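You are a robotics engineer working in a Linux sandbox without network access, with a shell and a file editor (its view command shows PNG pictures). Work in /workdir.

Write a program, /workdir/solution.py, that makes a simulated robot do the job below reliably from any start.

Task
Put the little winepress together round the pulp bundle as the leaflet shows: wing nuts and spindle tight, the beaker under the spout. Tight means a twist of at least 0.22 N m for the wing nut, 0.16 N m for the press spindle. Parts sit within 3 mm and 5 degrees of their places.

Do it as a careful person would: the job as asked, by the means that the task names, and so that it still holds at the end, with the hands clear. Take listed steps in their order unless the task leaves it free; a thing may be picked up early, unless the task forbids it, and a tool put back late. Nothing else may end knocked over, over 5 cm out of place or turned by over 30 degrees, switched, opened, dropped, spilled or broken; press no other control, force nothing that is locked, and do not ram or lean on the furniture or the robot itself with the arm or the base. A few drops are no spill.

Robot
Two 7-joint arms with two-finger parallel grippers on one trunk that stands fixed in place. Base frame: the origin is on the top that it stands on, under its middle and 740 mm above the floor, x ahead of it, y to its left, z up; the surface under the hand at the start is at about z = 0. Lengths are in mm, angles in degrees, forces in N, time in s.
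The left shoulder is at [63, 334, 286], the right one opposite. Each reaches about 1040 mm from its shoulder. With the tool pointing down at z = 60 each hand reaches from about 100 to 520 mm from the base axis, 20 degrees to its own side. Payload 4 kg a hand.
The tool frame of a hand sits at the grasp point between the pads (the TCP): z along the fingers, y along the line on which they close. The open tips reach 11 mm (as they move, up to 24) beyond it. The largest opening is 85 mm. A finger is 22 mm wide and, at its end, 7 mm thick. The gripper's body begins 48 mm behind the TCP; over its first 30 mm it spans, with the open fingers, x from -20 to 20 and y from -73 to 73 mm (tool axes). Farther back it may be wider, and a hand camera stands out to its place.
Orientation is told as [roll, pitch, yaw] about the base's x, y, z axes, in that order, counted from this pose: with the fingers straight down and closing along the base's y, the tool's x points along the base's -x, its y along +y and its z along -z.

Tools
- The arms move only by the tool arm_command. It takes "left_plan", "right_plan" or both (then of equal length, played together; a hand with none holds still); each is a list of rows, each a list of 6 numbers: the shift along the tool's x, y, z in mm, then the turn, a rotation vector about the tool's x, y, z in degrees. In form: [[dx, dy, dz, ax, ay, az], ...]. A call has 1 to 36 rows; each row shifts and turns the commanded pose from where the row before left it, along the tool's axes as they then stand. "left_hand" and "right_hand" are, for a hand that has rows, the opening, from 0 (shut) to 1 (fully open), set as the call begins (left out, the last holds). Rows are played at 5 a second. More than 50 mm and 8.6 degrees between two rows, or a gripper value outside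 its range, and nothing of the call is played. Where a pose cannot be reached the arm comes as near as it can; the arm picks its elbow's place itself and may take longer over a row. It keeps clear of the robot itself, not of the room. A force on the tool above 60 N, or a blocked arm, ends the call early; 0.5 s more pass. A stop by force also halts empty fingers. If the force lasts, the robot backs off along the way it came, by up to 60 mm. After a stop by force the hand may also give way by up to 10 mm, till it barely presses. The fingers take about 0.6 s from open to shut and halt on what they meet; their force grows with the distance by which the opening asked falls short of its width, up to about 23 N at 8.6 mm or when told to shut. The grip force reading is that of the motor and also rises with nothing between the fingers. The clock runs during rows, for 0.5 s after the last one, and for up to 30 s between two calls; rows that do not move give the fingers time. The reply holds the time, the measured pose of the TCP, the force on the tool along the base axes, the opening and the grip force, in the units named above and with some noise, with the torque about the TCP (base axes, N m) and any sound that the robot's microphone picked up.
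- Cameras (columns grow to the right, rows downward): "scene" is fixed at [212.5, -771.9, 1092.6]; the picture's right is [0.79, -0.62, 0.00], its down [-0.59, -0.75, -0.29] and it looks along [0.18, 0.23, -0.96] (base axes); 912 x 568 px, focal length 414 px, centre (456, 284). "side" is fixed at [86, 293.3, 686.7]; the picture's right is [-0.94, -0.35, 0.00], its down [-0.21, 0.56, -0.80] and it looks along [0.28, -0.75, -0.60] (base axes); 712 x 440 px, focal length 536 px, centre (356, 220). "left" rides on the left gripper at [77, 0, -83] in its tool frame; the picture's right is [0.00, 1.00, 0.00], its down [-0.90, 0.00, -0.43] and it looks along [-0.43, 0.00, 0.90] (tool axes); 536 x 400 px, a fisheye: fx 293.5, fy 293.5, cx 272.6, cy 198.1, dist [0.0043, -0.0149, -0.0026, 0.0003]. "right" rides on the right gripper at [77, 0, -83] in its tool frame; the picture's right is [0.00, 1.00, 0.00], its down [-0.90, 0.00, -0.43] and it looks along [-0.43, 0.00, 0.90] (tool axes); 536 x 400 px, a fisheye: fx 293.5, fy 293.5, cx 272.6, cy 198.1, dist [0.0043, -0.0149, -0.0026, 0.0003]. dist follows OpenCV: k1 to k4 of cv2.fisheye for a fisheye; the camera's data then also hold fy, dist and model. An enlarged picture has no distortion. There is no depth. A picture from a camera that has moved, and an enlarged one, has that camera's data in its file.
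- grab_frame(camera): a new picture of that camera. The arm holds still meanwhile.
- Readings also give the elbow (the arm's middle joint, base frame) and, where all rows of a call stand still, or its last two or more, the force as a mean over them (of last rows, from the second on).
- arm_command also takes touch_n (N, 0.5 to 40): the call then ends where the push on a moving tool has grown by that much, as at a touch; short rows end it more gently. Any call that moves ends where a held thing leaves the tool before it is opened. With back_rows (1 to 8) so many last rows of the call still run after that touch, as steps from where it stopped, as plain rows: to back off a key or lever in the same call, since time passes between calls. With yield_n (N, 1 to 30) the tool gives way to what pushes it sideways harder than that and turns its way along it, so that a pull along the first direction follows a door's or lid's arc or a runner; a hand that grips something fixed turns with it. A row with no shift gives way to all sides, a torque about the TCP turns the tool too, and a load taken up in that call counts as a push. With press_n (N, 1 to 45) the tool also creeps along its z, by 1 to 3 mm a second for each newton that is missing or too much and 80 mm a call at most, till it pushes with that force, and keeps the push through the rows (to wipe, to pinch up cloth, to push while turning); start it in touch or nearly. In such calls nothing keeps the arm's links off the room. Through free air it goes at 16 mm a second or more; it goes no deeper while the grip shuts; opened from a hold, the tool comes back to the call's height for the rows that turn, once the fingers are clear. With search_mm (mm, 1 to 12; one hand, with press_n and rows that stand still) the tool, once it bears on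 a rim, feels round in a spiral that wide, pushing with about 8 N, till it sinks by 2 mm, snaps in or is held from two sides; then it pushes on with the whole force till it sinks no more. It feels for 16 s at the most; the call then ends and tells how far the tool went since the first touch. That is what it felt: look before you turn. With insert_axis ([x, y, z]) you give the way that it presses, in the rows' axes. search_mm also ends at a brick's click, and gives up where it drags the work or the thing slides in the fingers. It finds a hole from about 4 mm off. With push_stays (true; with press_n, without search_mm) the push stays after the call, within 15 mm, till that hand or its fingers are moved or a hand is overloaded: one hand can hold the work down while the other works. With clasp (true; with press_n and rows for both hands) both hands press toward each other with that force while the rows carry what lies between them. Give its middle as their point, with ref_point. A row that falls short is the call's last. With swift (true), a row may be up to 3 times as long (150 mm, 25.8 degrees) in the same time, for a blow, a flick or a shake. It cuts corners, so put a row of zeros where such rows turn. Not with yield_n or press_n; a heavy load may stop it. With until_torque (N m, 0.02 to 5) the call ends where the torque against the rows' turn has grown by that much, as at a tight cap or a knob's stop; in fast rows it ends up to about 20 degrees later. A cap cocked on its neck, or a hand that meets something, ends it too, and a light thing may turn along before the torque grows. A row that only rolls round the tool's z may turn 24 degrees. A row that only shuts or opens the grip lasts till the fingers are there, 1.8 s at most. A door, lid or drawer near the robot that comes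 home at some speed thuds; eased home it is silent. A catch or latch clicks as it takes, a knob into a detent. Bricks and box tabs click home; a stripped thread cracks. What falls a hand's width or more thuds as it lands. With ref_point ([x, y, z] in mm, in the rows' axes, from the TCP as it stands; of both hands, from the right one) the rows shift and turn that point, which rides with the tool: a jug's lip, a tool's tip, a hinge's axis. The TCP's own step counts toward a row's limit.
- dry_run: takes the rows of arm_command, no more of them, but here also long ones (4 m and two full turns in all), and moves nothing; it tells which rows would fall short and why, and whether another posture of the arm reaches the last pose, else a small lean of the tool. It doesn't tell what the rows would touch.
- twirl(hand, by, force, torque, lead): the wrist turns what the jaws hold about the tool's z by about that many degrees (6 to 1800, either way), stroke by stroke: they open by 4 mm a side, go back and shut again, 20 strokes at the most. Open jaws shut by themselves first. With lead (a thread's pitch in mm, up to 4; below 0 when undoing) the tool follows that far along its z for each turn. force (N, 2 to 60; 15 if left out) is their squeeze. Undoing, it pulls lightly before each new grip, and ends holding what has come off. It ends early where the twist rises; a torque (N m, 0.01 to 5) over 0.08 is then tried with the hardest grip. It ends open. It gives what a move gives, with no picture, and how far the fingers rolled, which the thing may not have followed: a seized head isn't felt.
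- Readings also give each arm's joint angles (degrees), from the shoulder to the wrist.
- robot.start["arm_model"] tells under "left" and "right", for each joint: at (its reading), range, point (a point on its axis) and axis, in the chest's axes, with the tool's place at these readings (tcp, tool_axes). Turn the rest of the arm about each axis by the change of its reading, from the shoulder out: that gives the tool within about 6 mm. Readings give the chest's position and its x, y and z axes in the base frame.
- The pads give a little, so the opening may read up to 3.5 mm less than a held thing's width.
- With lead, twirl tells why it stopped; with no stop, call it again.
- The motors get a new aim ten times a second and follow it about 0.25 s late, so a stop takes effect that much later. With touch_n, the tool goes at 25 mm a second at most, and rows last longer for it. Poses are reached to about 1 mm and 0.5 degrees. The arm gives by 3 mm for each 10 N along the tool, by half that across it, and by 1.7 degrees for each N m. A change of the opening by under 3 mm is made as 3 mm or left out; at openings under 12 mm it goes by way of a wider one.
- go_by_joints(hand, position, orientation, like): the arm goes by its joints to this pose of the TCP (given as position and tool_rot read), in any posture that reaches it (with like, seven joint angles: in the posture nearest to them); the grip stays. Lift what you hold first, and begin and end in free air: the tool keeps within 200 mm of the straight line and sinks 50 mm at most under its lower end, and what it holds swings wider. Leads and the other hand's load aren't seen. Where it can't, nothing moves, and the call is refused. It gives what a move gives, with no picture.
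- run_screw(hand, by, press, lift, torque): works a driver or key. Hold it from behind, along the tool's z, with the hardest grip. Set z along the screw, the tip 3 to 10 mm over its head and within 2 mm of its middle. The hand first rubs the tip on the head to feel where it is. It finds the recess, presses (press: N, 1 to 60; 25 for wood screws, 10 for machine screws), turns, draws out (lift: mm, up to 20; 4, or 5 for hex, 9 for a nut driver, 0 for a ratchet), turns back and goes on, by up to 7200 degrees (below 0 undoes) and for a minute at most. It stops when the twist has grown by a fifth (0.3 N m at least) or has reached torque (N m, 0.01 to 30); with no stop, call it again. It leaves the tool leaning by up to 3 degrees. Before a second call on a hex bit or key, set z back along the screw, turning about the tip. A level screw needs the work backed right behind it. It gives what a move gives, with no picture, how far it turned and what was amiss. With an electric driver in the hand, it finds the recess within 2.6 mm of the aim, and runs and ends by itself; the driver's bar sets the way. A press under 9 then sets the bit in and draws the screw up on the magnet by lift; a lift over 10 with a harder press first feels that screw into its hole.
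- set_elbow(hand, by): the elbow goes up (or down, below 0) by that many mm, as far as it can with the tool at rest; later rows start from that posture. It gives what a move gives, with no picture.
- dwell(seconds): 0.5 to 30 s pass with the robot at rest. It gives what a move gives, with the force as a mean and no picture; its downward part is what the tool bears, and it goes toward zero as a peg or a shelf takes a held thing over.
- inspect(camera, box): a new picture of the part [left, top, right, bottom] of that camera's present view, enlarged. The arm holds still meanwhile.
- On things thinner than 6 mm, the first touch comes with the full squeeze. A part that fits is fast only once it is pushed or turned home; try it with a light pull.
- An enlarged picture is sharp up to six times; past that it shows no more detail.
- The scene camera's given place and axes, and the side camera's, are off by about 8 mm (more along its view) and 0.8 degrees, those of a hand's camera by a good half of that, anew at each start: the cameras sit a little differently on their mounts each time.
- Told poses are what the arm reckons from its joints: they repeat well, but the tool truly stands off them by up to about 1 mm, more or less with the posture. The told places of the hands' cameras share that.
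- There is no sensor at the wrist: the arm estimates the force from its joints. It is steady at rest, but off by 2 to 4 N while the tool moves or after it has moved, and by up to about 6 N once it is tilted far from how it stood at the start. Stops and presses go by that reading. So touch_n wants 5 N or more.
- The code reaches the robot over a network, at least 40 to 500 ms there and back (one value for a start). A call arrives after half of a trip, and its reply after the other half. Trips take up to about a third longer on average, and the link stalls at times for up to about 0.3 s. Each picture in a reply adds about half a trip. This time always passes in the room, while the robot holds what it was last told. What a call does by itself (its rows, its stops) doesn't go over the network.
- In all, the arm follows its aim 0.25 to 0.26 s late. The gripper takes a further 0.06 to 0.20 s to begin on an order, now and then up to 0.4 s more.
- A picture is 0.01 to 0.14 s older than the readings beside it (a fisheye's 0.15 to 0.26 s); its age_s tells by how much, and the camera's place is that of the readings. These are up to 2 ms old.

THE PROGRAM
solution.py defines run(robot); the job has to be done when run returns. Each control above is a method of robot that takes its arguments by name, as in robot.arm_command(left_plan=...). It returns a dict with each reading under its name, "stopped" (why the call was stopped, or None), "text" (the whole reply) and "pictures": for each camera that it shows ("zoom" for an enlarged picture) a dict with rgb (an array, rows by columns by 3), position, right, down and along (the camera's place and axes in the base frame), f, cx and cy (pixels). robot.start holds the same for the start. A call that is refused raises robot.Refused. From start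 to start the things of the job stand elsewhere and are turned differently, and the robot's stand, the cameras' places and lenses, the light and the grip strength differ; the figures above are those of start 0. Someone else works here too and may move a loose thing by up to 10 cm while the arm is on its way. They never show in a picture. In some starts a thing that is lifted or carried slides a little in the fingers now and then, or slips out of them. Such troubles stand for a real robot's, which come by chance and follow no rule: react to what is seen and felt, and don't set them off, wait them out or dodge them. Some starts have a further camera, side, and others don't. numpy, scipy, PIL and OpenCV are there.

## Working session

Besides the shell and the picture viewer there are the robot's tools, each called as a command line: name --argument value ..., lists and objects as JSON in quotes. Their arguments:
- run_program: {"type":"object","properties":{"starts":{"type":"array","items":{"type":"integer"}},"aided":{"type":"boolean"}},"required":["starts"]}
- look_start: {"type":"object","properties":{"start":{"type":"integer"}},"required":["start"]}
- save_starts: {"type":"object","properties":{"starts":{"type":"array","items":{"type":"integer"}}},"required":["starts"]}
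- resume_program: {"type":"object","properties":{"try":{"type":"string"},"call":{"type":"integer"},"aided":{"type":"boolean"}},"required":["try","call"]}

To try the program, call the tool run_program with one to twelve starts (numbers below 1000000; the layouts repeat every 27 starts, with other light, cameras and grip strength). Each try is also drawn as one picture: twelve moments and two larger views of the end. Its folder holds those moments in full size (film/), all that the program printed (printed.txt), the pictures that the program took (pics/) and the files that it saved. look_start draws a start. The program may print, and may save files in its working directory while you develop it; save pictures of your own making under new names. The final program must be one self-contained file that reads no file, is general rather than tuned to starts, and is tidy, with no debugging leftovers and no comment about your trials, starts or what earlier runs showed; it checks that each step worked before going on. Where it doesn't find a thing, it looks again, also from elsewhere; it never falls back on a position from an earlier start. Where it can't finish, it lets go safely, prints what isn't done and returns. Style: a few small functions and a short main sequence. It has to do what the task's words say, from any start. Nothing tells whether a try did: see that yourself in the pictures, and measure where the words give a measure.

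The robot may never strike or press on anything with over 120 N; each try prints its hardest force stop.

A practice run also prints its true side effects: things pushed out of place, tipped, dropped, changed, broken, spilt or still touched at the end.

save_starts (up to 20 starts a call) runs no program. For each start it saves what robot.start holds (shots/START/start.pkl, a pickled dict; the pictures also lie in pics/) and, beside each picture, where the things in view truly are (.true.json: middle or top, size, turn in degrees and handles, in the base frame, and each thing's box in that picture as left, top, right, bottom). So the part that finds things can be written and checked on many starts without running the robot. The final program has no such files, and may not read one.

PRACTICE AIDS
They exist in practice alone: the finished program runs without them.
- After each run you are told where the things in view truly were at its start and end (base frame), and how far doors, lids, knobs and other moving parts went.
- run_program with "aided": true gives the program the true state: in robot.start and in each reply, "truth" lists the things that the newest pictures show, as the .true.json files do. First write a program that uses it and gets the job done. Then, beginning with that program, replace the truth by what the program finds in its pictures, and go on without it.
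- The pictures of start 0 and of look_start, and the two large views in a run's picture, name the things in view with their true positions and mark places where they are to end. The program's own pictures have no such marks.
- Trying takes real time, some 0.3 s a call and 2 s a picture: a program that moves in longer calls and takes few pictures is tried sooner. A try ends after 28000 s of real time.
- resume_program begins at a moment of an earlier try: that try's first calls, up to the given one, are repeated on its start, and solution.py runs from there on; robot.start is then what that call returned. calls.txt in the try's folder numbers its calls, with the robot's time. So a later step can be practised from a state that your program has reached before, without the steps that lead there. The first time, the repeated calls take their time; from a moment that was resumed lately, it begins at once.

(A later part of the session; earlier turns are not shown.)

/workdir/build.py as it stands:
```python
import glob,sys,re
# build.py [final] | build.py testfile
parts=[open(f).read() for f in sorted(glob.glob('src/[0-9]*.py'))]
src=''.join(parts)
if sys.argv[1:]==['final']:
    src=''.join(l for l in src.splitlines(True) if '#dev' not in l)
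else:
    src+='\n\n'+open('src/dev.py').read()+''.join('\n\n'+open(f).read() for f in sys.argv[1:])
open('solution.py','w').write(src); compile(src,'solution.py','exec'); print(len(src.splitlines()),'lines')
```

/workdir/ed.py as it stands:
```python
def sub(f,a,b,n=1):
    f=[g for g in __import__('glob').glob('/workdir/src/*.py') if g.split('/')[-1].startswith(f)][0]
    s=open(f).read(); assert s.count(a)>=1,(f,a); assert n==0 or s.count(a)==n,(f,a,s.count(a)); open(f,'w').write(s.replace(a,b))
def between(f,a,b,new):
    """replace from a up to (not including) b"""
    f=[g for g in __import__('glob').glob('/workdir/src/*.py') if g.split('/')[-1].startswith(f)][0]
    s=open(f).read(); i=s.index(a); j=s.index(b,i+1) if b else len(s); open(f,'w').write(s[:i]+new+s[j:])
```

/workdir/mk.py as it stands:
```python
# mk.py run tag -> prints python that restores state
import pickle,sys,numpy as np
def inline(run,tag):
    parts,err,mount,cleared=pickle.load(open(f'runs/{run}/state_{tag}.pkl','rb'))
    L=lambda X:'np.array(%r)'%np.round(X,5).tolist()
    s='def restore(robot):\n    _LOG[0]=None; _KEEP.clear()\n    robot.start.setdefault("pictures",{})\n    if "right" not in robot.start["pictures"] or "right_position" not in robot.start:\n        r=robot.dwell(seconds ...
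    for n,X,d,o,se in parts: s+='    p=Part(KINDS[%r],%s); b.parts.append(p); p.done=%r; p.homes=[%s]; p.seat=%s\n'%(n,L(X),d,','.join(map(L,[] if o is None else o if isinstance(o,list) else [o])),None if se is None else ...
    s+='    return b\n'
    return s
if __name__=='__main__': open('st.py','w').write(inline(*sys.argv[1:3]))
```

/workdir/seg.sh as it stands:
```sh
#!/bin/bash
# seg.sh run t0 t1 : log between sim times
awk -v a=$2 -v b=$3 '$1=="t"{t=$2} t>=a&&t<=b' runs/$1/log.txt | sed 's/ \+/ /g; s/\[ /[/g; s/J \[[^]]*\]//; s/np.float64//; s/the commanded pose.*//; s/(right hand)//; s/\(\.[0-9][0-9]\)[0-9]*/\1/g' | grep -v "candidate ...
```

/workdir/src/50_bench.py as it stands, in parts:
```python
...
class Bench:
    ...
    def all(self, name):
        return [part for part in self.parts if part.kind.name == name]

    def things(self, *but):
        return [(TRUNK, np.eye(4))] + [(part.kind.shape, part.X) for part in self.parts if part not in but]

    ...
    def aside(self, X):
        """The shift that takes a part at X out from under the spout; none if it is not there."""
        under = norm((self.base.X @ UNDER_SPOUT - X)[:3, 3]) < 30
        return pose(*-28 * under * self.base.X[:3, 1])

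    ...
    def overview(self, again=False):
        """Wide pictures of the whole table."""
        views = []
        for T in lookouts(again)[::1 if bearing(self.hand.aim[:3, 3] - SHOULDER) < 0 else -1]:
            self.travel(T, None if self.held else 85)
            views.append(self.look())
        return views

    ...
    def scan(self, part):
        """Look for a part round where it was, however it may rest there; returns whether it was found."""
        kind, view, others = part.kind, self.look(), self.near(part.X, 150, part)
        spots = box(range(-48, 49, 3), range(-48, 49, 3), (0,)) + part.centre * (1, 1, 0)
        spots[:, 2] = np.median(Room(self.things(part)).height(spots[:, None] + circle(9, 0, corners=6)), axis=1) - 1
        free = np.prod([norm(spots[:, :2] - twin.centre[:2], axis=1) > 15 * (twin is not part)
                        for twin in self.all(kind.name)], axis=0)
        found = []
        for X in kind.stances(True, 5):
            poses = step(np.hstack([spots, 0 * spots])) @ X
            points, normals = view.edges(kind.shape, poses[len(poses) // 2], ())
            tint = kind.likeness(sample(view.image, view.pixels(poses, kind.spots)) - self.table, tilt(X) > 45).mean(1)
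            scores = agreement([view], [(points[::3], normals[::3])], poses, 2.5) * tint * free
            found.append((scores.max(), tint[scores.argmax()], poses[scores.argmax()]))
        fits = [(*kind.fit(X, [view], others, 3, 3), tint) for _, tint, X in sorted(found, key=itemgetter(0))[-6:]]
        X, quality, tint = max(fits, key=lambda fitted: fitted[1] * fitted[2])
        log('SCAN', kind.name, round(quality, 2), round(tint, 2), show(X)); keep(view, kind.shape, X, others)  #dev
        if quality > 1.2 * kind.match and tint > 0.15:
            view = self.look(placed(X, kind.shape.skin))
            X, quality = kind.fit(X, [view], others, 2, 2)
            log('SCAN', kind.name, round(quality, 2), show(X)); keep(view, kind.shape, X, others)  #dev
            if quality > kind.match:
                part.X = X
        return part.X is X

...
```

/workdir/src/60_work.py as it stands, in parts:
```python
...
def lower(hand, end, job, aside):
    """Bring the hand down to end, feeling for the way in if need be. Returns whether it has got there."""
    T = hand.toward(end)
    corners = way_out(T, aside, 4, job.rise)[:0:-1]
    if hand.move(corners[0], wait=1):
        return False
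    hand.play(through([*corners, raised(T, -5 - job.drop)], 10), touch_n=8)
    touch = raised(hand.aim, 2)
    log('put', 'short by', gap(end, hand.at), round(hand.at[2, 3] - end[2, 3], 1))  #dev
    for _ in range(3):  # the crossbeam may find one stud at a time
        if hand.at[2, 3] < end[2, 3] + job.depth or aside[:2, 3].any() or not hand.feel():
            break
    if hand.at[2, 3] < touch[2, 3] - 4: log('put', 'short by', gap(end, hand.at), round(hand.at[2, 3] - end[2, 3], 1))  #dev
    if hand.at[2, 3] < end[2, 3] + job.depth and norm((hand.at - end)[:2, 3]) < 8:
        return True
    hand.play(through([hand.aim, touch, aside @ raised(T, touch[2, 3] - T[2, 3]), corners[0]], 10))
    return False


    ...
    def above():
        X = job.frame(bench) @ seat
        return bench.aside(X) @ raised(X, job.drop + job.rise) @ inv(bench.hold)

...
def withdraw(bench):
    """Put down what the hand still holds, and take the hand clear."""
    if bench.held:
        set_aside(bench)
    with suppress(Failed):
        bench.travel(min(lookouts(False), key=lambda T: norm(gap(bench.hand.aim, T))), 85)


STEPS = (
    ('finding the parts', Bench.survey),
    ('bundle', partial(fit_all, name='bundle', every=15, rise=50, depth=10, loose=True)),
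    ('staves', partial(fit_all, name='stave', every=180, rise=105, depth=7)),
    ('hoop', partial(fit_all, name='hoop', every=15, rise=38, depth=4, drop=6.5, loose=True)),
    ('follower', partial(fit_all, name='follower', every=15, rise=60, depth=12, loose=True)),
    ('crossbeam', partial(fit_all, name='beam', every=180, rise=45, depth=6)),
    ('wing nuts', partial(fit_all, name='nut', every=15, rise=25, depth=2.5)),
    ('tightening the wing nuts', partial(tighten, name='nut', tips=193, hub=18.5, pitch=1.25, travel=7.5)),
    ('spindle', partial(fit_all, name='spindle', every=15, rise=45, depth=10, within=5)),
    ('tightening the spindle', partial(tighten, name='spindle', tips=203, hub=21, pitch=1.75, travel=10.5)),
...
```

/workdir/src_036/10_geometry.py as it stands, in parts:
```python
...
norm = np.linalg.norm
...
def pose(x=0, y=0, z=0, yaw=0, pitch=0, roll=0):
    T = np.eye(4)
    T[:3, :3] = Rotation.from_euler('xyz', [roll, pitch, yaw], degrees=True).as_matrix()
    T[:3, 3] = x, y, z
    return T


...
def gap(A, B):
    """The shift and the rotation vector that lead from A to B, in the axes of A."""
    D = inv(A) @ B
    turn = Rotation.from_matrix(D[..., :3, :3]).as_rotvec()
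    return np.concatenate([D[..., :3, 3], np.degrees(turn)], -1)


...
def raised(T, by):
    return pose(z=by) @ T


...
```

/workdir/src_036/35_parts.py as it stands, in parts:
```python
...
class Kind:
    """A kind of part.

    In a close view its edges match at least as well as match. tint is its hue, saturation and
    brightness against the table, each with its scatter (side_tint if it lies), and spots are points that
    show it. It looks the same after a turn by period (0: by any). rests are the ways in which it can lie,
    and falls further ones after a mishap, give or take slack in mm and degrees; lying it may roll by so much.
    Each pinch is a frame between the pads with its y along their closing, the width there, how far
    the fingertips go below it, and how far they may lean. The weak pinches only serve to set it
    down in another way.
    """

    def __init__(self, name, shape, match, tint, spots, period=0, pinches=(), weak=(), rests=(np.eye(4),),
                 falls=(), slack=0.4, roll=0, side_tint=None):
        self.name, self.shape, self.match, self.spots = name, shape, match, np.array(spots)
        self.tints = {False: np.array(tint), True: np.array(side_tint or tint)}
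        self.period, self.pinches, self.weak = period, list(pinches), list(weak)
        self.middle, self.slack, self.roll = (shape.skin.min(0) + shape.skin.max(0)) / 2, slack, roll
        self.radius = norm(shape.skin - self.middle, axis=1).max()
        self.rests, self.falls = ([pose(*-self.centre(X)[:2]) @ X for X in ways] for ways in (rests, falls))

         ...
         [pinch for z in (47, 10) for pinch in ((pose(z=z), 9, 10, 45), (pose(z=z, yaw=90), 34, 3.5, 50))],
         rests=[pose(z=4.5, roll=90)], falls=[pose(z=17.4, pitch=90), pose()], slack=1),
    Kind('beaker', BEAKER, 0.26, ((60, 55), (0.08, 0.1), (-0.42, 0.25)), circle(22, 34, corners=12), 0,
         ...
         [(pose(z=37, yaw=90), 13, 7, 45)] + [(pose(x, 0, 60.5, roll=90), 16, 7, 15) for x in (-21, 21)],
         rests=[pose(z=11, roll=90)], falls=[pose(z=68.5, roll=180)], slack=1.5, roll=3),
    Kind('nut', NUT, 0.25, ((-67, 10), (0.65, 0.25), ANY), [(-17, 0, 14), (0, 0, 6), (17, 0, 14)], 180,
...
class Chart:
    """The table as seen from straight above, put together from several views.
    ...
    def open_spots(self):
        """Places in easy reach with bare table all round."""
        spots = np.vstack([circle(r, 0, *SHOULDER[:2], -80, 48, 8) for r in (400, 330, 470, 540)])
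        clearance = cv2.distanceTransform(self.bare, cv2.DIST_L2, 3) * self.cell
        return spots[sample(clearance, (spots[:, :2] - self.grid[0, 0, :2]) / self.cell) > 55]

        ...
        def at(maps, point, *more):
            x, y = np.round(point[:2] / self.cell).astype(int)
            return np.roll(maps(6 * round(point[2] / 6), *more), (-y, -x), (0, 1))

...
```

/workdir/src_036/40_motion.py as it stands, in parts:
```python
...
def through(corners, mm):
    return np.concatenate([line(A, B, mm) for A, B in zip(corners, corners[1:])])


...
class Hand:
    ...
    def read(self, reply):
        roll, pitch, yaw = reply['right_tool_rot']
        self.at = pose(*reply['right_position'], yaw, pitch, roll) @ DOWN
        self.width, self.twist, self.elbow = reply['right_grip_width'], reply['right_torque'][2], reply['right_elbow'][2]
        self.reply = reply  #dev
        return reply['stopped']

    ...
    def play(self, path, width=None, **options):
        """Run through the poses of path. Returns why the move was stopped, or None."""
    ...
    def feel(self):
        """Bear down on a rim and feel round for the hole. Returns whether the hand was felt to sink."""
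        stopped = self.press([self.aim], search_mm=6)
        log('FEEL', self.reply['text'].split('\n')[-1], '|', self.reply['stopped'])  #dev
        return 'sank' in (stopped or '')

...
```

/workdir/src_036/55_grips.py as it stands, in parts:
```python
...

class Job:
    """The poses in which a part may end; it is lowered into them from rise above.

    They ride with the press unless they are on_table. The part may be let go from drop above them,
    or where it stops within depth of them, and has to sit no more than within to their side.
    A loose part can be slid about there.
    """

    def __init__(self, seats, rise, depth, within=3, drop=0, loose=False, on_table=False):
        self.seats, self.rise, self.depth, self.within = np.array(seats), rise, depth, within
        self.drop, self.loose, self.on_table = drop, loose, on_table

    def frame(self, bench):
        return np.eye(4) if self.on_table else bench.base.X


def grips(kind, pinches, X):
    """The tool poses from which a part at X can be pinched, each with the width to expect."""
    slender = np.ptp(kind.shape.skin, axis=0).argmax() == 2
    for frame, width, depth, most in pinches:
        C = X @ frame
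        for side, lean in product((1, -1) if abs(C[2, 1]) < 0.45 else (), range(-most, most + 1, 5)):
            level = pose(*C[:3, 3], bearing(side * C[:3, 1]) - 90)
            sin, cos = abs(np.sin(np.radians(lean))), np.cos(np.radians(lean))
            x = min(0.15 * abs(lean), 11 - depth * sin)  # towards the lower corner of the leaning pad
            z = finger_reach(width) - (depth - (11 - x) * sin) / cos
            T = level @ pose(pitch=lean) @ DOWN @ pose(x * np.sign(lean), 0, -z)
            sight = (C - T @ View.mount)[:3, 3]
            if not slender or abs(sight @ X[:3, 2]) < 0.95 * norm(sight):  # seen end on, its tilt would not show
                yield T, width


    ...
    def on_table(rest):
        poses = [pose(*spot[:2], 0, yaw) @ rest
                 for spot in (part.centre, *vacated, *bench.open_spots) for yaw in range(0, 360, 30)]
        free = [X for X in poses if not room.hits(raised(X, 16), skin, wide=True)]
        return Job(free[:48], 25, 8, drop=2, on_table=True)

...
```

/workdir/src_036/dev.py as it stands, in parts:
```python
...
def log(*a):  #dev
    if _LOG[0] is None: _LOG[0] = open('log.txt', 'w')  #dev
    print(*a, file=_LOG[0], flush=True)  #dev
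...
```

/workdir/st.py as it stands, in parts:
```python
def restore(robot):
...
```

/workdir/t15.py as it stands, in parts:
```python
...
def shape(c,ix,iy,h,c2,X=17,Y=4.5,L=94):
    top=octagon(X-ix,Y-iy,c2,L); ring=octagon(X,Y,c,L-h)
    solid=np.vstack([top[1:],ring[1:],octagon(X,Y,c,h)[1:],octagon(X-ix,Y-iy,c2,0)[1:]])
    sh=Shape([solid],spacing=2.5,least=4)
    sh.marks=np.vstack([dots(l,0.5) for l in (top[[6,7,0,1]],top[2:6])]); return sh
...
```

```bash
cd /workdir && cat > e13.py <<'EOF'
exec(open('ed.py').read())
sub('50',"axis=1) > 15 * (twin is not part)","axis=1) >= 15 * (twin is not part)")
sub('55',"    slender = np.ptp(kind.shape.skin, axis=0).argmax() == 2\n","")
sub('55',"if not slender or abs(sight @ X[:3, 2]) < 0.95 * norm(sight):  # seen end on, its tilt would not show",
 "if abs(sight @ X[:3, 2]) <= np.cos(np.radians(kind.askance)) * norm(sight):")
sub('35',"falls=(), slack=0.4, roll=0, side_tint=None):","falls=(), slack=0.4, roll=0, side_tint=None, askance=0):")
sub('35',"self.period, self.pinches, self.weak = period, list(pinches), list(weak)","self.period, self.pinches, self.weak, self.askance = period, list(pinches), list(weak), askance")
sub('35',"pose(z=17.4, pitch=90), pose()], slack=1),","pose(z=17.4, pitch=90), pose()], slack=1, askance=18),")
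sub('35',"slack=1.5, roll=3),","slack=1.5, roll=3, askance=30),")
sub('35',"    down in another way.\n","    down in another way. Its tilt in the fingers shows only from askance degrees off its axis.\n")
between('55','class Job:','    def frame(','''class Job:
    """The poses in which a part may end; it is lowered into them from rise above.

    They ride with the press unless they are on_table. The part may be let go from drop above them,
    or where it stops within depth of them (within sure, unless it was felt in), and has to sit no more
    than within to their side. A loose part can be slid about there.
    """

    def __init__(self, seats, rise, depth, sure=None, within=3, drop=0, loose=False, on_table=False):
        self.seats, self.rise, self.depth, self.sure = np.array(seats), rise, depth, sure or depth
        self.within, self.drop, self.loose, self.on_table = within, drop, loose, on_table

''')
between('60',"    touch = raised(hand.aim, 2)\n","    hand.play(through([hand.aim, touch,",'''    touch, home = raised(hand.aim, 2), hand.at[2, 3] < end[2, 3] + job.sure
    log('put', 'short by', gap(end, hand.at), round(hand.at[2, 3] - end[2, 3], 1))  #dev
    for _ in range(3):  # the crossbeam may find one stud at a time
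        if home or aside[:2, 3].any():
            break
        if not hand.feel():
            break
        home = hand.at[2, 3] < end[2, 3] + job.depth
    if hand.at[2, 3] < touch[2, 3] - 4: log('put', 'short by', gap(end, hand.at), round(hand.at[2, 3] - end[2, 3], 1))  #dev
    if home and norm((hand.at - end)[:2, 3]) < 8:
        return True
''')
sub('60',"rise=25, depth=2.5)","rise=25, depth=2.5, sure=0.8)")
sub('60',"rise=45, depth=10, within=5)","rise=45, depth=5.5, within=5)")
EOF
python3 e13.py; grep -h -A2 "^FEEL" runs/03[3-6]_start*/log.txt | grep -v "^ *t \|^--" | sed 's/ \+/ /g' | awk '/^FEEL/{m=$0; sub(/.*hand\): /,"",m); m=substr(m,1,60); c[m]++} END{for(k in c)print c[k],k}'; cat t35.py
```

```text
4 FEEL chest axes: [[1.0, 0.0, 0.0], [0.0, 1.0, -0.0001], [0.0
6 FEEL stops so far: 1, the hardest at 63 N | None
59 it sank and bears again, or is held from two sides; the comm
57 FEEL chest axes: [[1.0, 0.0, 0.0001], [0.0, 1.0, -0.0001], [
3 FEEL chest axes: [[1.0, 0.0, 0.0001], [0.0, 1.0, 0.0], [-0.0
3 FEEL chest axes: [[1.0, 0.0, 0.0], [0.0, 1.0, 0.0], [0.0, 0.
10 FEEL stops so far: 2, the hardest at 71 N | None
15 FEEL chest axes: [[1.0, 0.0, 0.0001], [0.0, 1.0, -0.0002], [
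import glob,re,numpy as np
def nums(s): return [float(x) for x in re.findall(r'-?\d+\.?\d*',s)]
for b in ('030','031','033','035','036'):
    P=[];F=0;n=0;C=[];R=[]
    for d in sorted(glob.glob(f'runs/{b}_*')):
        L=open(d+'/log.txt').read()
        if 'STATE beam0' not in L: continue
        n+=1; F+=L.count('FEEL'); P+=[nums(l.split('moved')[1]) for l in L.split('\n') if l.startswith('press')]
        c=[nums(l) for l in L.split('\n') if l.startswith('calibrated')]; C.append(c[0][:6]); R.append(c[0][-1])
    P=np.array(P); print(b,n,'feel/run',round(F/n,1),'press rms',np.sqrt(np.mean(P.clip(-4,4)**2,0)).round(2),'cal mean',np.mean(C,0).round(2),'sd',np.std(C,0).round(2),'res',np.mean(R).round(2))
```

```bash
cd /workdir && python3 - <<'EOF'
exec(open('ed.py').read())
sub('60',"""        if home or aside[:2, 3].any():
            break
        if not hand.feel():
            break
""","""        if home or aside[:2, 3].any() or not hand.feel():
            break
""")
EOF
python3 mk.py 036_start105 beam0 && cat > x7.py <<'EOF'
def run(robot):
    b = restore(robot)
    nut = min(b.all('nut'), key=lambda p: norm(p.X[:2, 3] - (553.8, -693)))
    nut.X = pose(390.8, -536.6, 197.5, 150.6)
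    back = b.hand.aim
    b.first_views = b.overview(); chart = Chart(b.first_views, b.things()); b.table = chart.table; b.open_spots = chart.open_spots()
    for _, action in STEPS[6:8]:
        action(b)
    withdraw(b)
EOF
python3 build.py st.py x7.py; grep -n "63[5-7]\.[0-9] s" runs/036_start105/calls.txt | head -3
```

```text
1664 lines
368:368 635.1 s arm_command
369:369 635.2 s inspect
370:370 635.6 s dry_run
```

resume_program --try "036_start105" --call 369

```text
start 105: the program ran to its end; ended at 1092 s after 226 calls; force stops 0; side effects: none; picture: runs/037_start105/film.png
truly, at the start (base frame, mm): winepress base middle [363.0, -410.0, 101.0], turned -90.0 degrees; oak stave middle [127.0, -90.0, 52.0], turned -94.0 degrees; oak stave middle [123.0, -142.0, 52.0], turned -94.0 degrees; oak stave middle [119.0, -194.0, 52.0], turned -94.0 degrees; oak stave middle [175.0, -93.0, 52.0], turned -94.0 degrees; oak stave middle [171.0, -145.0, 52.0], turned -94.0 degrees; oak stave middle [167.0, -197.0, 52.0], turned -94.0 degrees; oak stave middle [223.0, -97.0, 52.0], turned -94.0 degrees; oak stave middle [219.0, -149.0, 52.0], turned -94.0 degrees; oak stave middle [215.0, -201.0, 52.0], turned -94.0 degrees; tied pulp bundle middle [92.0, -629.0, 28.0], turned -46.0 degrees; steel hoop middle [418.0, -140.0, 10.0], turned -88.0 degrees; wooden follower middle [111.0, -775.0, 22.0], turned -174.0 degrees; crossbeam middle [554.0, -692.0, 9.0], turned 96.0 degrees; juice beaker middle [137.0, -461.0, 19.0], turned 28.0 degrees; wing nut middle [531.0, -414.0, 10.0], turned -154.0 degrees
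truly, at the end (base frame, mm): winepress base middle [361.0, -410.0, 101.0], turned -91.0 degrees; oak stave middle [434.0, -449.0, 105.0], turned -131.0 degrees; oak stave middle [358.0, -462.0, 105.0], turned 149.0 degrees; oak stave middle [400.0, -352.0, 105.0], turned 169.0 degrees; oak stave middle [448.0, -412.0, 105.0], turned 89.0 degrees; oak stave middle [435.0, -373.0, 105.0], turned 129.0 degrees; oak stave middle [398.0, -469.0, 105.0], turned -171.0 degrees; oak stave middle [333.0, -389.0, 105.0], turned -111.0 degrees; oak stave middle [332.0, -430.0, 105.0], turned 109.0 degrees; oak stave middle [360.0, -358.0, 105.0], turned -151.0 degrees; tied pulp bundle middle [390.0, -410.0, 106.0], turned -91.0 degrees; steel hoop middle [389.0, -411.0, 146.0], turned 166.0 degrees; wooden follower middle [389.0, -411.0, 136.0], turned -160.0 degrees; crossbeam middle [388.0, -411.0, 181.0], turned 89.0 degrees; juice beaker middle [137.0, -461.0, 19.0], turned 28.0 degrees; wing nut middle [386.0, -535.0, 201.0], turned 120.0 degrees
```

```bash
cd /workdir && python3 an.py 037; grep -A1 SCAN runs/037_start105/log.txt; ./seg.sh 037_start105 650 760 150 | grep -v "^ t" | head -40
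```

```text
037_start105 nut0@745: L0.11 L0.42 L0.4 {heard: thud} <the fingers missed the nut@676> stop L0.09 SEARCH L0.54 L0.57 H0.45 H0.5 P0.4[1.9, -2.7, -0.7] put1.6 FEEL(it sank and bears agai) put-2.7 L0.49 P0.47[-1.8, -0.2, -0.2] off [-0.8 -0.3 0. ] 0.5 0.3
  nut1@810: stop L0.49 L0.51 H0.51 H0.53 put-2.0 L0.52 L0.5 H0.5 H0.46 put4.5 FEEL(it sank and bears agai) put-0.2 L0.45 off [-0.4 0.9 0. ] -0.5 0.4
SCAN nut 0.31 0.58 [ 391.7 -538.8  198.2   93.    13.8   10.5]
     -> fit002
SCAN nut 0.41 [ 390.9 -539.   197.7   90.2   14.6   11.3]
     -> fit003
--
SCAN nut 0.15 0.14 [ 376.4 -500.   198.    88.6    2.3  -27. ]
     -> fit007

grip nut direct 0.06 [390.8 -536.6 224.2 -0. -0. 150.6] 18.8
locate nut 0.11 [391.1 -544.2 197.4 0.4 -0. 139.7] moved [-4. 6.5 -0.1 0.4 -0.1 -10.9] fit001
SCAN nut 0.31 0.58 [391.7 -538.8 198.2 93. 13.8 10.5] fit002
SCAN nut 0.41 [390.9 -539. 197.7 90.2 14.6 11.3] fit003
grip nut stop 2.98 [395. -559.5 212. 0. -40. 101.3] 46
locate nut 0.42 [391.1 -537. 197.8 90. 22.8 12.2] moved [0.6 0.2 -1.8 -0.6 0.9 -8.2] fit004
locate nut 0.4 [390.7 -537.5 197.8 89.9 22.8 12. ] moved [-0.6 -0.2 0.4 -0. -0.2 0.1] fit005
TROUBLE the fingers missed the nut
grip nut stop 3.72 [395. -558. 212.2 0. -40. 102. ] 46
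locate nut 0.09 [393.5 -538.4 198.1 89.6 24.1 -4.3] moved [2.3 1.3 1.5 6.2 -15. -1.4] fit006
SCAN nut 0.15 0.14 [376.4 -500. 198. 88.6 2.3 -27. ] fit007
SEARCH nut
found nut [477.1 -595.7 -0.7 -0. -0.3 171.5]
grip nut direct 0.09 [477.1 -595.7 25.9 0. -0. 171.5] 18.8
locate nut 0.54 [476.9 -594.8 -1.4 -0.1 -0.4 -9. ] moved [-0.3 0.8 -0.7 -0.2 -0.7 -0.5] fit008
locate nut 0.57 [477. -595.1 -1.3 0. -0.6 -9. ] moved [0.2 -0.3 0.1 0.1 -0.1 -0. ] fit009
hold nut 0.45 moved [-0.5 0.5 -0.1 -0.4 0.1 -0.1] fit010
hold nut 0.5 moved [0.1 0. -0.2 -0.5 0.2 0.3] fit011
press 0.4 moved [1.9 -2.7 2.4 -0. 0. -0.7] fit012
put short by [0.3 -0. -1.6 -0.3 0.2 0.1] 1.6
FEEL stopped in row 1 : it sank and bears again, or is held from two sides; 
put short by [-3. -1.7 2.8 -1. 0.2 0.3] -2.7
locate nut 0.49 [385.8 -536.2 197. -0.3 -0.1 -31.1] moved [-1.7 0.5 -1.8 -0.2 -0. -0.8] fit013
press 0.47 moved [-1.8 -0.2 -2.3 -0. -0. -0.2] fit014
offset nut [-0.8 -0.3 0. ] 0.5 0.3
STATE nut0 t 744.8
grip nut stop 2.94 [268.6 -840.4 22.4 0. -40. 59.2] 46
locate nut 0.49 [280.3 -818.8 8.2 89.7 -0.4 -29.4] moved [-1.1 0.3 -3.5 0.7 1.3 8. ] fit015
locate nut 0.51 [279.7 -819.1 8.4 90. -0.3 -29.4] moved [-0.4 0.1 0.5 0.3 -0. -0.1] fit016
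```

```bash
cd /workdir && python3 mk.py 036_start90 tightnut1 && cat > x7.py <<'EOF'
def run(robot):
    b = restore(robot)
    sp = b.all('spindle')[0]
    sp.X = pose(366.4, -367.5, 161.6, -3.1, 3.7, 17.2)
    b.first_views = b.overview(); chart = Chart(b.first_views, b.things()); b.table = chart.table; b.open_spots = chart.open_spots()
    for _, action in STEPS[8:10]:
        action(b)
    withdraw(b)
EOF
python3 build.py st.py x7.py
```

```text
1663 lines
```

resume_program --try "036_start90" --call 581

```text
start 90: the program crashed; ended at 1586 s after 263 calls; force stops 0; side effects: cc panel1 is still touched; cc panel0 is still touched; cc panel2 is still touched; picture: runs/038_start90/film.png
truly, at the start (base frame, mm): winepress base middle [344.0, -376.0, 101.0], turned -95.0 degrees; oak stave middle [171.0, 13.0, 52.0], turned -112.0 degrees; oak stave middle [152.0, -35.0, 52.0], turned -112.0 degrees; oak stave middle [132.0, -83.0, 52.0], turned -112.0 degrees; oak stave middle [216.0, -6.0, 52.0], turned -112.0 degrees; oak stave middle [196.0, -54.0, 52.0], turned -112.0 degrees; oak stave middle [176.0, -102.0, 52.0], turned -112.0 degrees; oak stave middle [260.0, -24.0, 52.0], turned -112.0 degrees; oak stave middle [240.0, -72.0, 52.0], turned -112.0 degrees; oak stave middle [220.0, -120.0, 52.0], turned -112.0 degrees; tied pulp bundle middle [65.0, -572.0, 28.0], turned 159.0 degrees; steel hoop middle [390.0, -107.0, 10.0], turned -101.0 degrees; wooden follower middle [214.0, -762.0, 22.0], turned -82.0 degrees; crossbeam middle [515.0, -652.0, 9.0], turned -1.0 degrees; juice beaker middle [136.0, -441.0, 19.0], turned -42.0 degrees; wing nut middle [549.0, -533.0, 10.0], turned 151.0 degrees
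truly, at the end (base frame, mm): winepress base middle [344.0, -376.0, 101.0], turned -95.0 degrees; oak stave middle [386.0, -321.0, 105.0], turned 165.0 degrees; oak stave middle [313.0, -394.0, 105.0], turned 105.0 degrees; oak stave middle [346.0, -324.0, 105.0], turned -155.0 degrees; oak stave middle [430.0, -384.0, 105.0], turned 85.0 degrees; oak stave middle [413.0, -421.0, 105.0], turned -135.0 degrees; oak stave middle [336.0, -427.0, 105.0], turned 145.0 degrees; oak stave middle [376.0, -438.0, 105.0], turned -175.0 degrees; oak stave middle [317.0, -353.0, 105.0], turned -115.0 degrees; oak stave middle [420.0, -345.0, 105.0], turned 125.0 degrees; tied pulp bundle middle [370.0, -379.0, 106.0], turned -147.0 degrees; steel hoop middle [371.0, -379.0, 146.0], turned -135.0 degrees; wooden follower middle [371.0, -379.0, 136.0], turned -73.0 degrees; crossbeam middle [370.0, -379.0, 181.0], turned -95.0 degrees; juice beaker middle [136.0, -441.0, 19.0], turned -42.0 degrees; wing nut middle [360.0, -503.0, 201.0], turned 119.0 degrees
Traceback (most recent call last):
  File "solution.py", line 1662, in run
    action(b)
    ~~~~~~^^^
  File "solution.py", line 1495, in fit_all
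    install(bench, part, Job(np.concatenate([spun(seat, every) for seat in free]), **way))
    ~~~~~~~^^^^^^^^^^^^^^^^^^^^^^^^^^^^^^^^^^^^^^^^^^^^^^^^^^^^^^^^^^^^^^^^^^^^^^^^^^^^^^^
  File "solution.py", line 1487, in install
    raise trouble
  File "solution.py", line 1474, in install
    grip = approach(bench, part, job)
  File "solution.py", line 1314, in approach
    bench.travel(bench.aside(part.X) @ raised(grip.T, HOVER), 85)
    ~~~~~~~~~~~~^^^^^^^^^^^^^^^^^^^^^^^^^^^^^^^^^^^^^^^^^^^^^^^^^
  File "solution.py", line 933, in travel
    raise Failed('the arm has no way there')
<run_path>.Failed: the arm has no way there
```

```bash
cd /workdir && python3 an.py 038; ./seg.sh 038_start90 1092 1400 150 | grep -v "^ t\|stroke\|prove" | head -50; python3 mk.py 036_start96 tightnut1 && sed -i 's/sp.X = .*/sp.X = pose(565.4, -738.1, 67.6, -49.6, -8.8, 178.6)/' x7.py && python3 build.py st.py x7.py
```

```text
038_start90 END: L0.26 L0.18 L0.34 L0.34 H0.34 {heard: thud } <stopped in row 25 (right hand): the held thing left the tool@1144> SEARCH stop SEARCH <the spindle cannot be gripped where it lies@1197> stop SEARCH <the spindle cannot be gripped where it lies@1266> stop SEARCH <the spindle cannot be gripped where it lies@1285> stop SEARCH <the spindle cannot be gripped where it lies@1319> stop SEARCH <the spindle cannot be gripped where it lies@1392> stop SEARCH <the spindle cannot be gripped where it lies@1452> stop L0.09 SEARCH stop <the arm has no way there@1562> stop <the arm has no way there@1574> stop <the arm has no way there@1586>

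grip spindle direct 0.33 [369.1 -386.4 232.6 0. -10. 86.9] 56
locate spindle 0.26 [378.7 -355.7 143.6 27.4 -11. -1.9] moved [12.8 6.8 -20.1 10.2 -13.2 6.7] fit001
locate spindle 0.18 [379.9 -355.4 146.5 28.9 -12.3 -3.4] moved [1.7 1.5 2.1 1.2 -1.9 -0.7] fit002
SCAN spindle 0.32 0.8 [368.8 -331.2 198.1 87.7 8.4 -1.8] fit003
SCAN spindle 0.33 [368.5 -328.7 195.9 83.6 2.9 -2.7] fit004
grip spindle direct 2.82 [365.9 -392. 217.2 0. 30. -92.7] 56
ELBOW 74 689.9
locate spindle 0.34 [369.3 -328.6 193.3 83.1 4.6 -2.6] moved [0.9 -2.6 -0.4 -0.5 0.3 -1.7] fit005
locate spindle 0.34 [369.3 -328.7 193.4 82.5 7.6 -3.2] moved [-0. 0.1 0.2 -0.6 -0.1 -3. ] fit006
hold spindle 0.34 moved [-0.1 -0.8 0.2 -0.5 1. -0.1] fit007
TROUBLE stopped in row 25 : the held thing left the tool; 
SEARCH spindle
found spindle [357.3 -251.8 8.7 89.5 -5.7 -67.9]
grip spindle stop inf None None
SEARCH spindle
found spindle [297.3 -247.7 67.6 -178.7 6.1 98.3]
TROUBLE the spindle cannot be gripped where it lies
grip spindle stop inf None None
SEARCH spindle
found spindle [296.1 -246. 68.2 -179.2 6.9 99.4]
DRAG [293.2 -244.7 91.8 0. -15. -60. ] [0. 70.]
ELBOW 109 698.9
TROUBLE the spindle cannot be gripped where it lies
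grip spindle stop inf None None
SEARCH spindle
found spindle [357.4 -251. 10.6 90.7 -2.7 -68.4]
TROUBLE the spindle cannot be gripped where it lies
grip spindle stop inf None None
SEARCH spindle
found spindle [297.3 -249. 68.1 -178.6 4.4 98.9]
TROUBLE the spindle cannot be gripped where it lies
grip spindle stop inf None None
SEARCH spindle
found spindle [296. -247. 68.5 -179.6 6.6 99.1]
DRAG [293.3 -245.6 92.1 0. -15. -60. ] [0. 70.]
TROUBLE the spindle cannot be gripped where it lies
grip spindle stop inf None None
SEARCH spindle

1663 lines
```

resume_program --try "036_start96" --call 584

```text
start 96: the program crashed; ended at 1585 s after 247 calls; force stops 0; side effects: none; picture: runs/039_start96/film.png
truly, at the start (base frame, mm): winepress base middle [385.0, -522.0, 101.0], turned -89.0 degrees; oak stave middle [223.0, -169.0, 52.0], turned -102.0 degrees; oak stave middle [212.0, -220.0, 52.0], turned -102.0 degrees; oak stave middle [202.0, -271.0, 52.0], turned -102.0 degrees; oak stave middle [270.0, -179.0, 52.0], turned -102.0 degrees; oak stave middle [259.0, -230.0, 52.0], turned -102.0 degrees; oak stave middle [249.0, -281.0, 52.0], turned -102.0 degrees; oak stave middle [317.0, -189.0, 52.0], turned -102.0 degrees; oak stave middle [306.0, -240.0, 52.0], turned -102.0 degrees; oak stave middle [296.0, -291.0, 52.0], turned -102.0 degrees; tied pulp bundle middle [330.0, -746.0, 32.0], turned -63.0 degrees; steel hoop middle [454.0, -256.0, 10.0], turned 14.0 degrees; wooden follower middle [226.0, -910.0, 22.0], turned 61.0 degrees; crossbeam middle [436.0, -840.0, 9.0], turned -87.0 degrees; juice beaker middle [169.0, -425.0, 19.0], turned -151.0 degrees; wing nut middle [525.0, -752.0, 10.0], turned -41.0 degrees
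truly, at the end (base frame, mm): winepress base middle [385.0, -522.0, 101.0], turned -89.0 degrees; oak stave middle [357.0, -542.0, 105.0], turned 110.0 degrees; oak stave middle [458.0, -483.0, 105.0], turned 131.0 degrees; oak stave middle [422.0, -463.0, 105.0], turned 171.0 degrees; oak stave middle [472.0, -521.0, 105.0], turned 91.0 degrees; oak stave middle [383.0, -573.0, 105.0], turned 150.0 degrees; oak stave middle [423.0, -580.0, 105.0], turned -170.0 degrees; oak stave middle [458.0, -559.0, 105.0], turned -129.0 degrees; oak stave middle [356.0, -502.0, 105.0], turned -109.0 degrees; oak stave middle [382.0, -470.0, 105.0], turned 31.0 degrees; tied pulp bundle middle [411.0, -521.0, 106.0], turned -137.0 degrees; steel hoop middle [414.0, -521.0, 146.0], turned -75.0 degrees; wooden follower middle [412.0, -521.0, 136.0], turned 75.0 degrees; crossbeam middle [413.0, -523.0, 181.0], turned -89.0 degrees; juice beaker middle [169.0, -425.0, 19.0], turned -151.0 degrees; wing nut middle [411.0, -397.0, 201.0], turned -42.0 degrees
Traceback (most recent call last):
  File "solution.py", line 1662, in run
    action(b)
    ~~~~~~^^^
  File "solution.py", line 1495, in fit_all
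    install(bench, part, Job(np.concatenate([spun(seat, every) for seat in free]), **way))
    ~~~~~~~^^^^^^^^^^^^^^^^^^^^^^^^^^^^^^^^^^^^^^^^^^^^^^^^^^^^^^^^^^^^^^^^^^^^^^^^^^^^^^^
  File "solution.py", line 1474, in install
    grip = approach(bench, part, job)
  File "solution.py", line 1316, in approach
    before, seen = part.centre, bench.sight(part, 2 if look else 4)
                                ~~~~~~~~~~~^^^^^^^^^^^^^^^^^^^^^^^^
  File "solution.py", line 1093, in sight
    self.search(part)
    ~~~~~~~~~~~^^^^^^
  File "solution.py", line 1621, in _capped
    if len(_N) > 10: raise Lost('dev cap on searches')  #dev
                     ^^^^^^^^^^^^^^^^^^^^^^^^^^^^^^^^^
<run_path>.Lost: dev cap on searches
```

```bash
cd /workdir && python3 an.py 039; ./seg.sh 039_start96 1092 1400 150 | grep -v "^ t\|stroke\|prove" | head -40
```

```text
039_start96 END: stop L0.11 SEARCH stop L0.14 SEARCH stop L0.11 SEARCH SEARCH <the spindle cannot be gripped where it lies@1312> stop L0.13 SEARCH stop L0.11 SEARCH stop L0.1 SEARCH SEARCH <the spindle cannot be gripped where it lies@1491> stop L0.14 SEARCH stop L0.14 SEARCH stop L0.13

grip spindle stop 2.81 [567. -748.9 22. 0. -40. 40.4] 56
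locate spindle 0.11 [564.9 -738.6 69.4 176.6 -11.6 -55.1] moved [0.4 0.7 -1.7 -3. 2.6 5.5] fit001
SCAN spindle 0.21 0.86 [583.5 -783.9 10.2 93.9 3.4 -170.6] fit002
SEARCH spindle
found spindle [565.8 -737.8 67.9 178.5 -8.8 -49.8]
grip spindle stop 3.75 [565.9 -749.9 21.9 0. -45. 40.2] 56
locate spindle 0.14 [569.7 -749.6 70.7 175.1 -7.9 -63.6] moved [11.8 4.7 -0.8 -5.4 -1.7 13.6] fit003
SCAN spindle 0.19 0.82 [581.4 -783.9 9.3 91.7 1.1 -172. ] fit004
SEARCH spindle
found spindle [566. -737.6 67.4 178.7 -8.8 -49.2]
grip spindle stop 4.81 [567.7 -748.3 21.8 -0. -40. 40.8] 56
locate spindle 0.11 [562.4 -741.9 70.4 178.6 -7.6 -53.8] moved [1.4 5.6 -2.7 -0.7 -1.3 4.5] fit005
SCAN spindle 0.2 0.89 [582.2 -783.5 11.4 96.2 -0.6 -170.9] fit006
SEARCH spindle
found spindle [565.4 -737.8 68.2 178.5 -9. -49.3]
SEARCH spindle
found spindle [565.9 -737.5 68.8 178.6 -8.6 -49.2]
DRAG [568.6 -742. 93.2 0. -0. 40. ] [-49.5 49.5]
TROUBLE the spindle cannot be gripped where it lies
grip spindle stop 5.5 [566. -749.4 22.7 -0. -45. 40.8] 56
locate spindle 0.13 [581.4 -733.5 69.9 177.1 -0.9 -68.6] moved [7.2 -14.3 -0.3 -3. -8.4 19.1] fit007
SCAN spindle 0.2 0.85 [581.1 -783.5 9.8 94.1 4.8 -171.8] fit008
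SEARCH spindle
found spindle [566. -738.4 67.2 178.7 -8.6 -49.9]
grip spindle stop 6.02 [568.3 -748.3 22. -0. -30. 40.1] 56
locate spindle 0.11 [564.2 -739.2 49.9 -167.5 -11.9 -49.9] moved [-3.1 1.5 17.1 13.8 3.3 -0.3] fit009
SCAN spindle 0.2 0.75 [587.4 -779.6 7.2 86.6 11.4 -171.7] fit010
SEARCH spindle
found spindle [565.8 -737.3 69.1 178.6 -8.4 -48.9]
grip spindle stop 6.75 [565.8 -749.1 23. -0. -45. 41.1] 56
```

View /workdir/runs/038_start90/film.png

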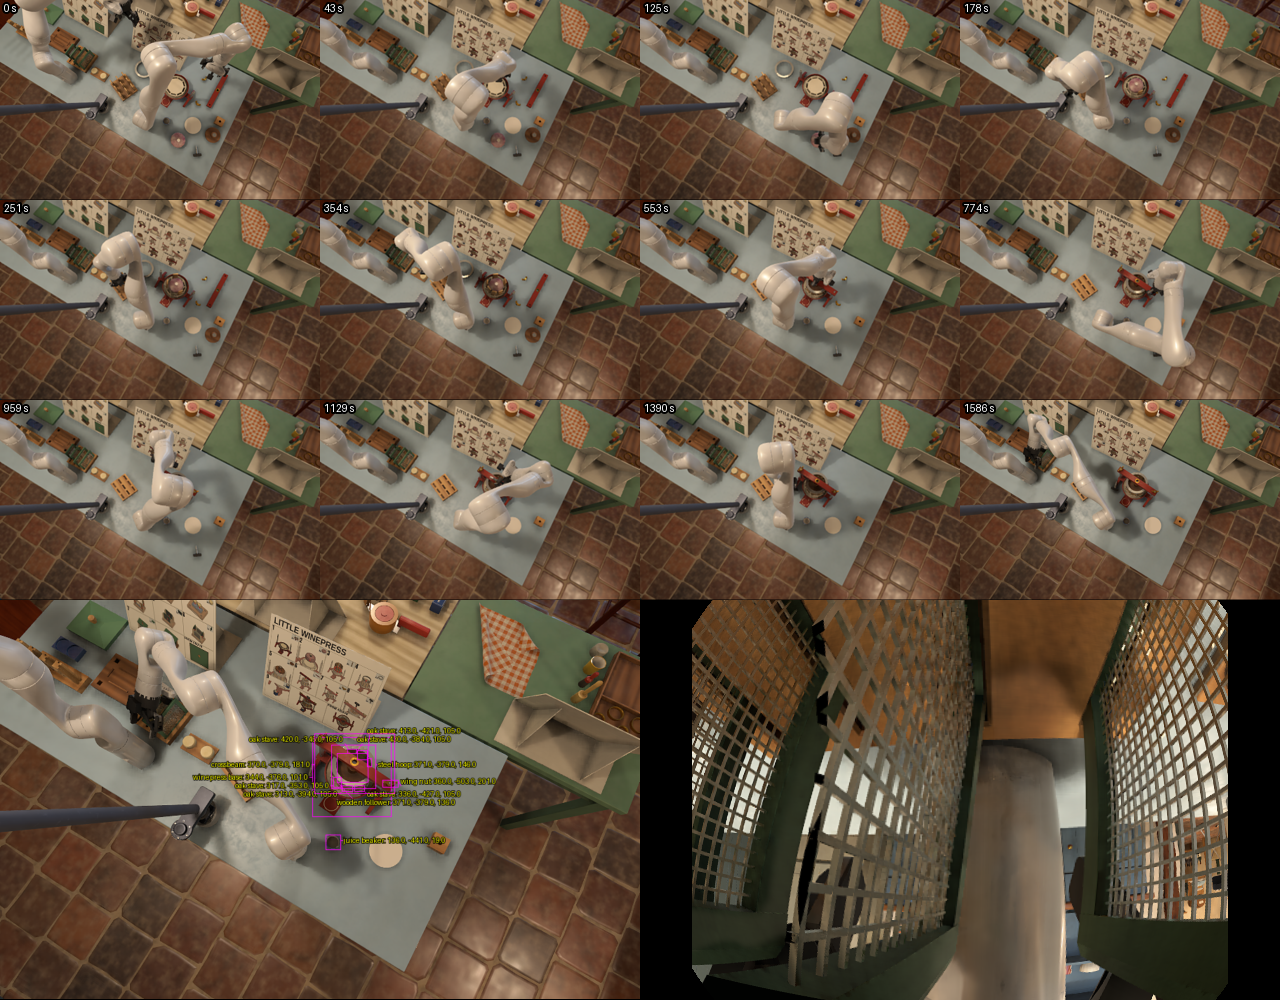

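```bash
cd /workdir; ./seg.sh 038_start90 1490 1600 230 | grep -v "6 {'right_hand': 1.0}" | tail -22; grep "travel" runs/038_start90/log.txt | tail -8
```

```text
 t 1520.9 7 {'right_hand': 1.0} [391.4 -553. 349.8 0.2 15.1 -123.9] err [0.4 -0.6 0.3 -0.2 0.1 -0.1] F [1.4, -0.3, 0.4] Tz 0.14 w 85.2  
 t 1523.4 7 {'right_hand': 1.0} [456.8 -378.7 350.2 0. 14.9 -97. ] err [0.1 -0.2 -0.2 0. -0.1 0. ] F [0.0, 0.1, 0.7] Tz 0.06 w 85.2  
 t 1525.9 7 {'right_hand': 1.0} [435. -193. 350.3 -0.2 14.9 -70. ] err [0.5 -0.7 -0.2 0.2 -0.1 -0. ] F [0.7, 0.3, 0.7] Tz 0.08 w 85.2  
 t 1528.3 7 {'right_hand': 1.0} [332. -37.7 350.4 -0.2 15.1 -43.3] err [0.5 -0.7 -0.3 0.1 0.1 0.3] F [0.1, -1.3, -0.3] Tz -0.02 w 85.2  
 t 1530.8 7 {'right_hand': 1.0} [169.2 54.2 350. 0.1 14.7 -16. ] err [0.9 -0.6 0.2 -0.1 -0.3 -0. ] F [1.5, 1.2, 0.8] Tz 0.08 w 85.2  
found spindle [139.6 350. 68.2 -179.1 15.2 81.6]
grip spindle stop 3.36 [142.5 333.5 23.6 0. -45. 171.6] 56
 t 1553.7 32 {'right_hand': 1.0} [140.2 334.8 83.3 -0.6 -44.7 172.4] err [-5.1 -0.9 -1.6 0. 0.3 -0.6] F [-2.4, -1.6, 9.6] Tz 0.13 w 85.2  
 t 1556.0 7 [142.3 332.6 300.5 -0.1 -45. 171.5] err [56.2 0.9 56.3 0.1 0. 0.1] F [0.5, 0.7, -0.2] Tz 0.13 w 85.2  right hand out of reach, approached as far as the arm can: row 6 (row 6: joint 4 at its end (1 is at the shoulder); 
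 t 1558.8 0 joints [130.8 243.6 400.7 -0.3 -0. 171.6] err [-0.5 0.7 -0.7 0.3 -0. -0. ] F [0.3, -0.4, -1.6] Tz 0.05 w 85.2  
TROUBLE the arm has no way there
grip spindle stop 3.78 [142.5 333.5 23.6 0. -45. 171.6] 56
 t 1565.6 1 {'right_hand': 1.0} [141.9 334.5 82.9 -0.2 -44.4 171.8] err [-3.6 -0.8 -2.5 0. 0.6 -0.2] F [-0.6, -1.8, 8.2] Tz 0.0 w 85.2  
 t 1567.7 7 [141.8 332.6 301. -0.2 -44.9 171.6] err [55.4 1. 56.2 0.2 0.1 -0. ] F [-0.9, 0.1, -0.4] Tz 0.04 w 85.2  right hand out of reach, approached as far as the arm can: row 6 (row 6: joint 4 at its end (1 is at the shoulder)
 t 1570.4 0 joints [131.1 243.8 400.5 -0.2 -0. 171.5] err [-0.2 0.5 -0.5 0.2 0. 0.1] F [1.1, 0.0, -0.5] Tz -0.04 w 85.2  
TROUBLE the arm has no way there
grip spindle stop 4.78 [142.5 333.5 23.6 0. -45. 171.6] 56
 t 1577.2 1 {'right_hand': 1.0} [142.2 334.4 83.4 -0.1 -44.7 171.6] err [-3.7 -0.8 -3.1 0.1 0.3 -0. ] F [-0.6, -1.2, 7.6] Tz -0.02 w 85.2  
 t 1579.4 7 [142.1 332.8 300.6 -0.2 -45.2 171.6] err [55.9 0.8 56.3 0.2 -0.2 -0. ] F [0.6, 0.0, 0.1] Tz 0.15 w 85.2  right hand out of reach, approached as far as the arm can: row 6 (row 6: joint 4 at its end (1 is at the shoulder
 t 1581.9 0 joints [130.8 243.5 400.5 0. -0.2 171.8] err [-0.5 0.8 -0.5 -0. -0.2 -0.2] F [0.5, 0.7, -0.7] Tz -0.01 w 85.2  
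TROUBLE the arm has no way there

  travel [332.8 -37.5 350.    0.   15.  -43. ] cost 7 7 top 350.0
  travel [170.3  54.5 350.    0.   15.  -16. ] cost 7 7 top 350.0
  travel [142.5 333.5  78.6   0.  -45.  171.6] cost 44 32 top 350.0
  travel [142.5 333.5  78.6   0.  -45.  171.6] cost 28 16 top 400.0
  travel [142.5 333.5  78.6   0.  -45.  171.6] cost 1 1 top 79.0
  travel [142.5 333.5  78.6   0.  -45.  171.6] cost 28 16 top 400.0
  travel [142.5 333.5  78.6   0.  -45.  171.6] cost 1 1 top 79.0
  travel [142.5 333.5  78.6   0.  -45.  171.6] cost 28 16 top 400.0
```

```bash
cd /workdir && for d in runs/0{26,27,28,29,30,31,33,35,36}_start*; do [ -f $d/log.txt ] || continue; awk -v d=$d '/^grip /{p=$2} /^STATE/{s=$2} /TROUBLE.*(left the tool|slipped out)/{printf "%s drop %s (after %s)\n", d,p,s} END{}' $d/log.txt; done | sed 's/runs\///' | awk '{a[$1]=a[$1]" "$3} END{for(k in a)print k,a[k]}' | sort | while read r rest; do echo "$r $rest -> $(cat runs/$r/printed.txt | tail -1 | cut -c1-70)"; done; ls -d runs/0{26,27,28,29,30,31,33,35,36}_start* 2>/dev/null | wc -l; for b in 030 031 033 035 036; do echo $b $(ls -d runs/${b}_* | wc -l) $(cat runs/${b}_*/printed.txt | grep -c "is together"); done
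```

```text
026_start40 beaker -> The winepress is together.
026_start41 bundle -> Stopped: the nut lies where it cannot be gripped. Not done: wing nuts,
026_start44 beam nut -> Stopped: the nut is not to be seen. Not done: wing nuts, tightening th
029_start52 spindle -> Stopped: the spindle lies where it cannot be gripped. Not done: spindl
030_start51 nut -> The winepress is together.
030_start52 stave -> Stopped: the stave lies where it cannot be gripped. Not done: staves, 
030_start54 bundle nut -> The winepress is together.
030_start57 nut -> The winepress is together.
031_start59 bundle nut nut nut spindle -> Stopped: the spindle does not show on the press. Not done: tightening 
031_start61 hoop -> Stopped: the beam is not to be seen. Not done: crossbeam, wing nuts, t
031_start63 hoop -> The winepress is together.
033_start72 beaker -> Stopped: the beaker lies where it cannot be gripped. Not done: beaker
033_start73 stave -> Stopped: the stave lies where it cannot be gripped. Not done: staves, 
033_start86 nut -> The winepress is together.
035_start94 hoop -> The winepress is together.
035_start96 bundle -> Stopped: dev cap on searches. Not done: staves, hoop, follower, crossb
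036_start104 nut nut -> The winepress is together.
036_start90 bundle spindle -> Stopped: the spindle is not to be seen. Not done: spindle, tightening 
036_start96 stave spindle -> Stopped: the arm has no way there. Not done: spindle, tightening the s
71
030 8 6
031 8 4
033 12 7
035 12 6
036 12 9
```

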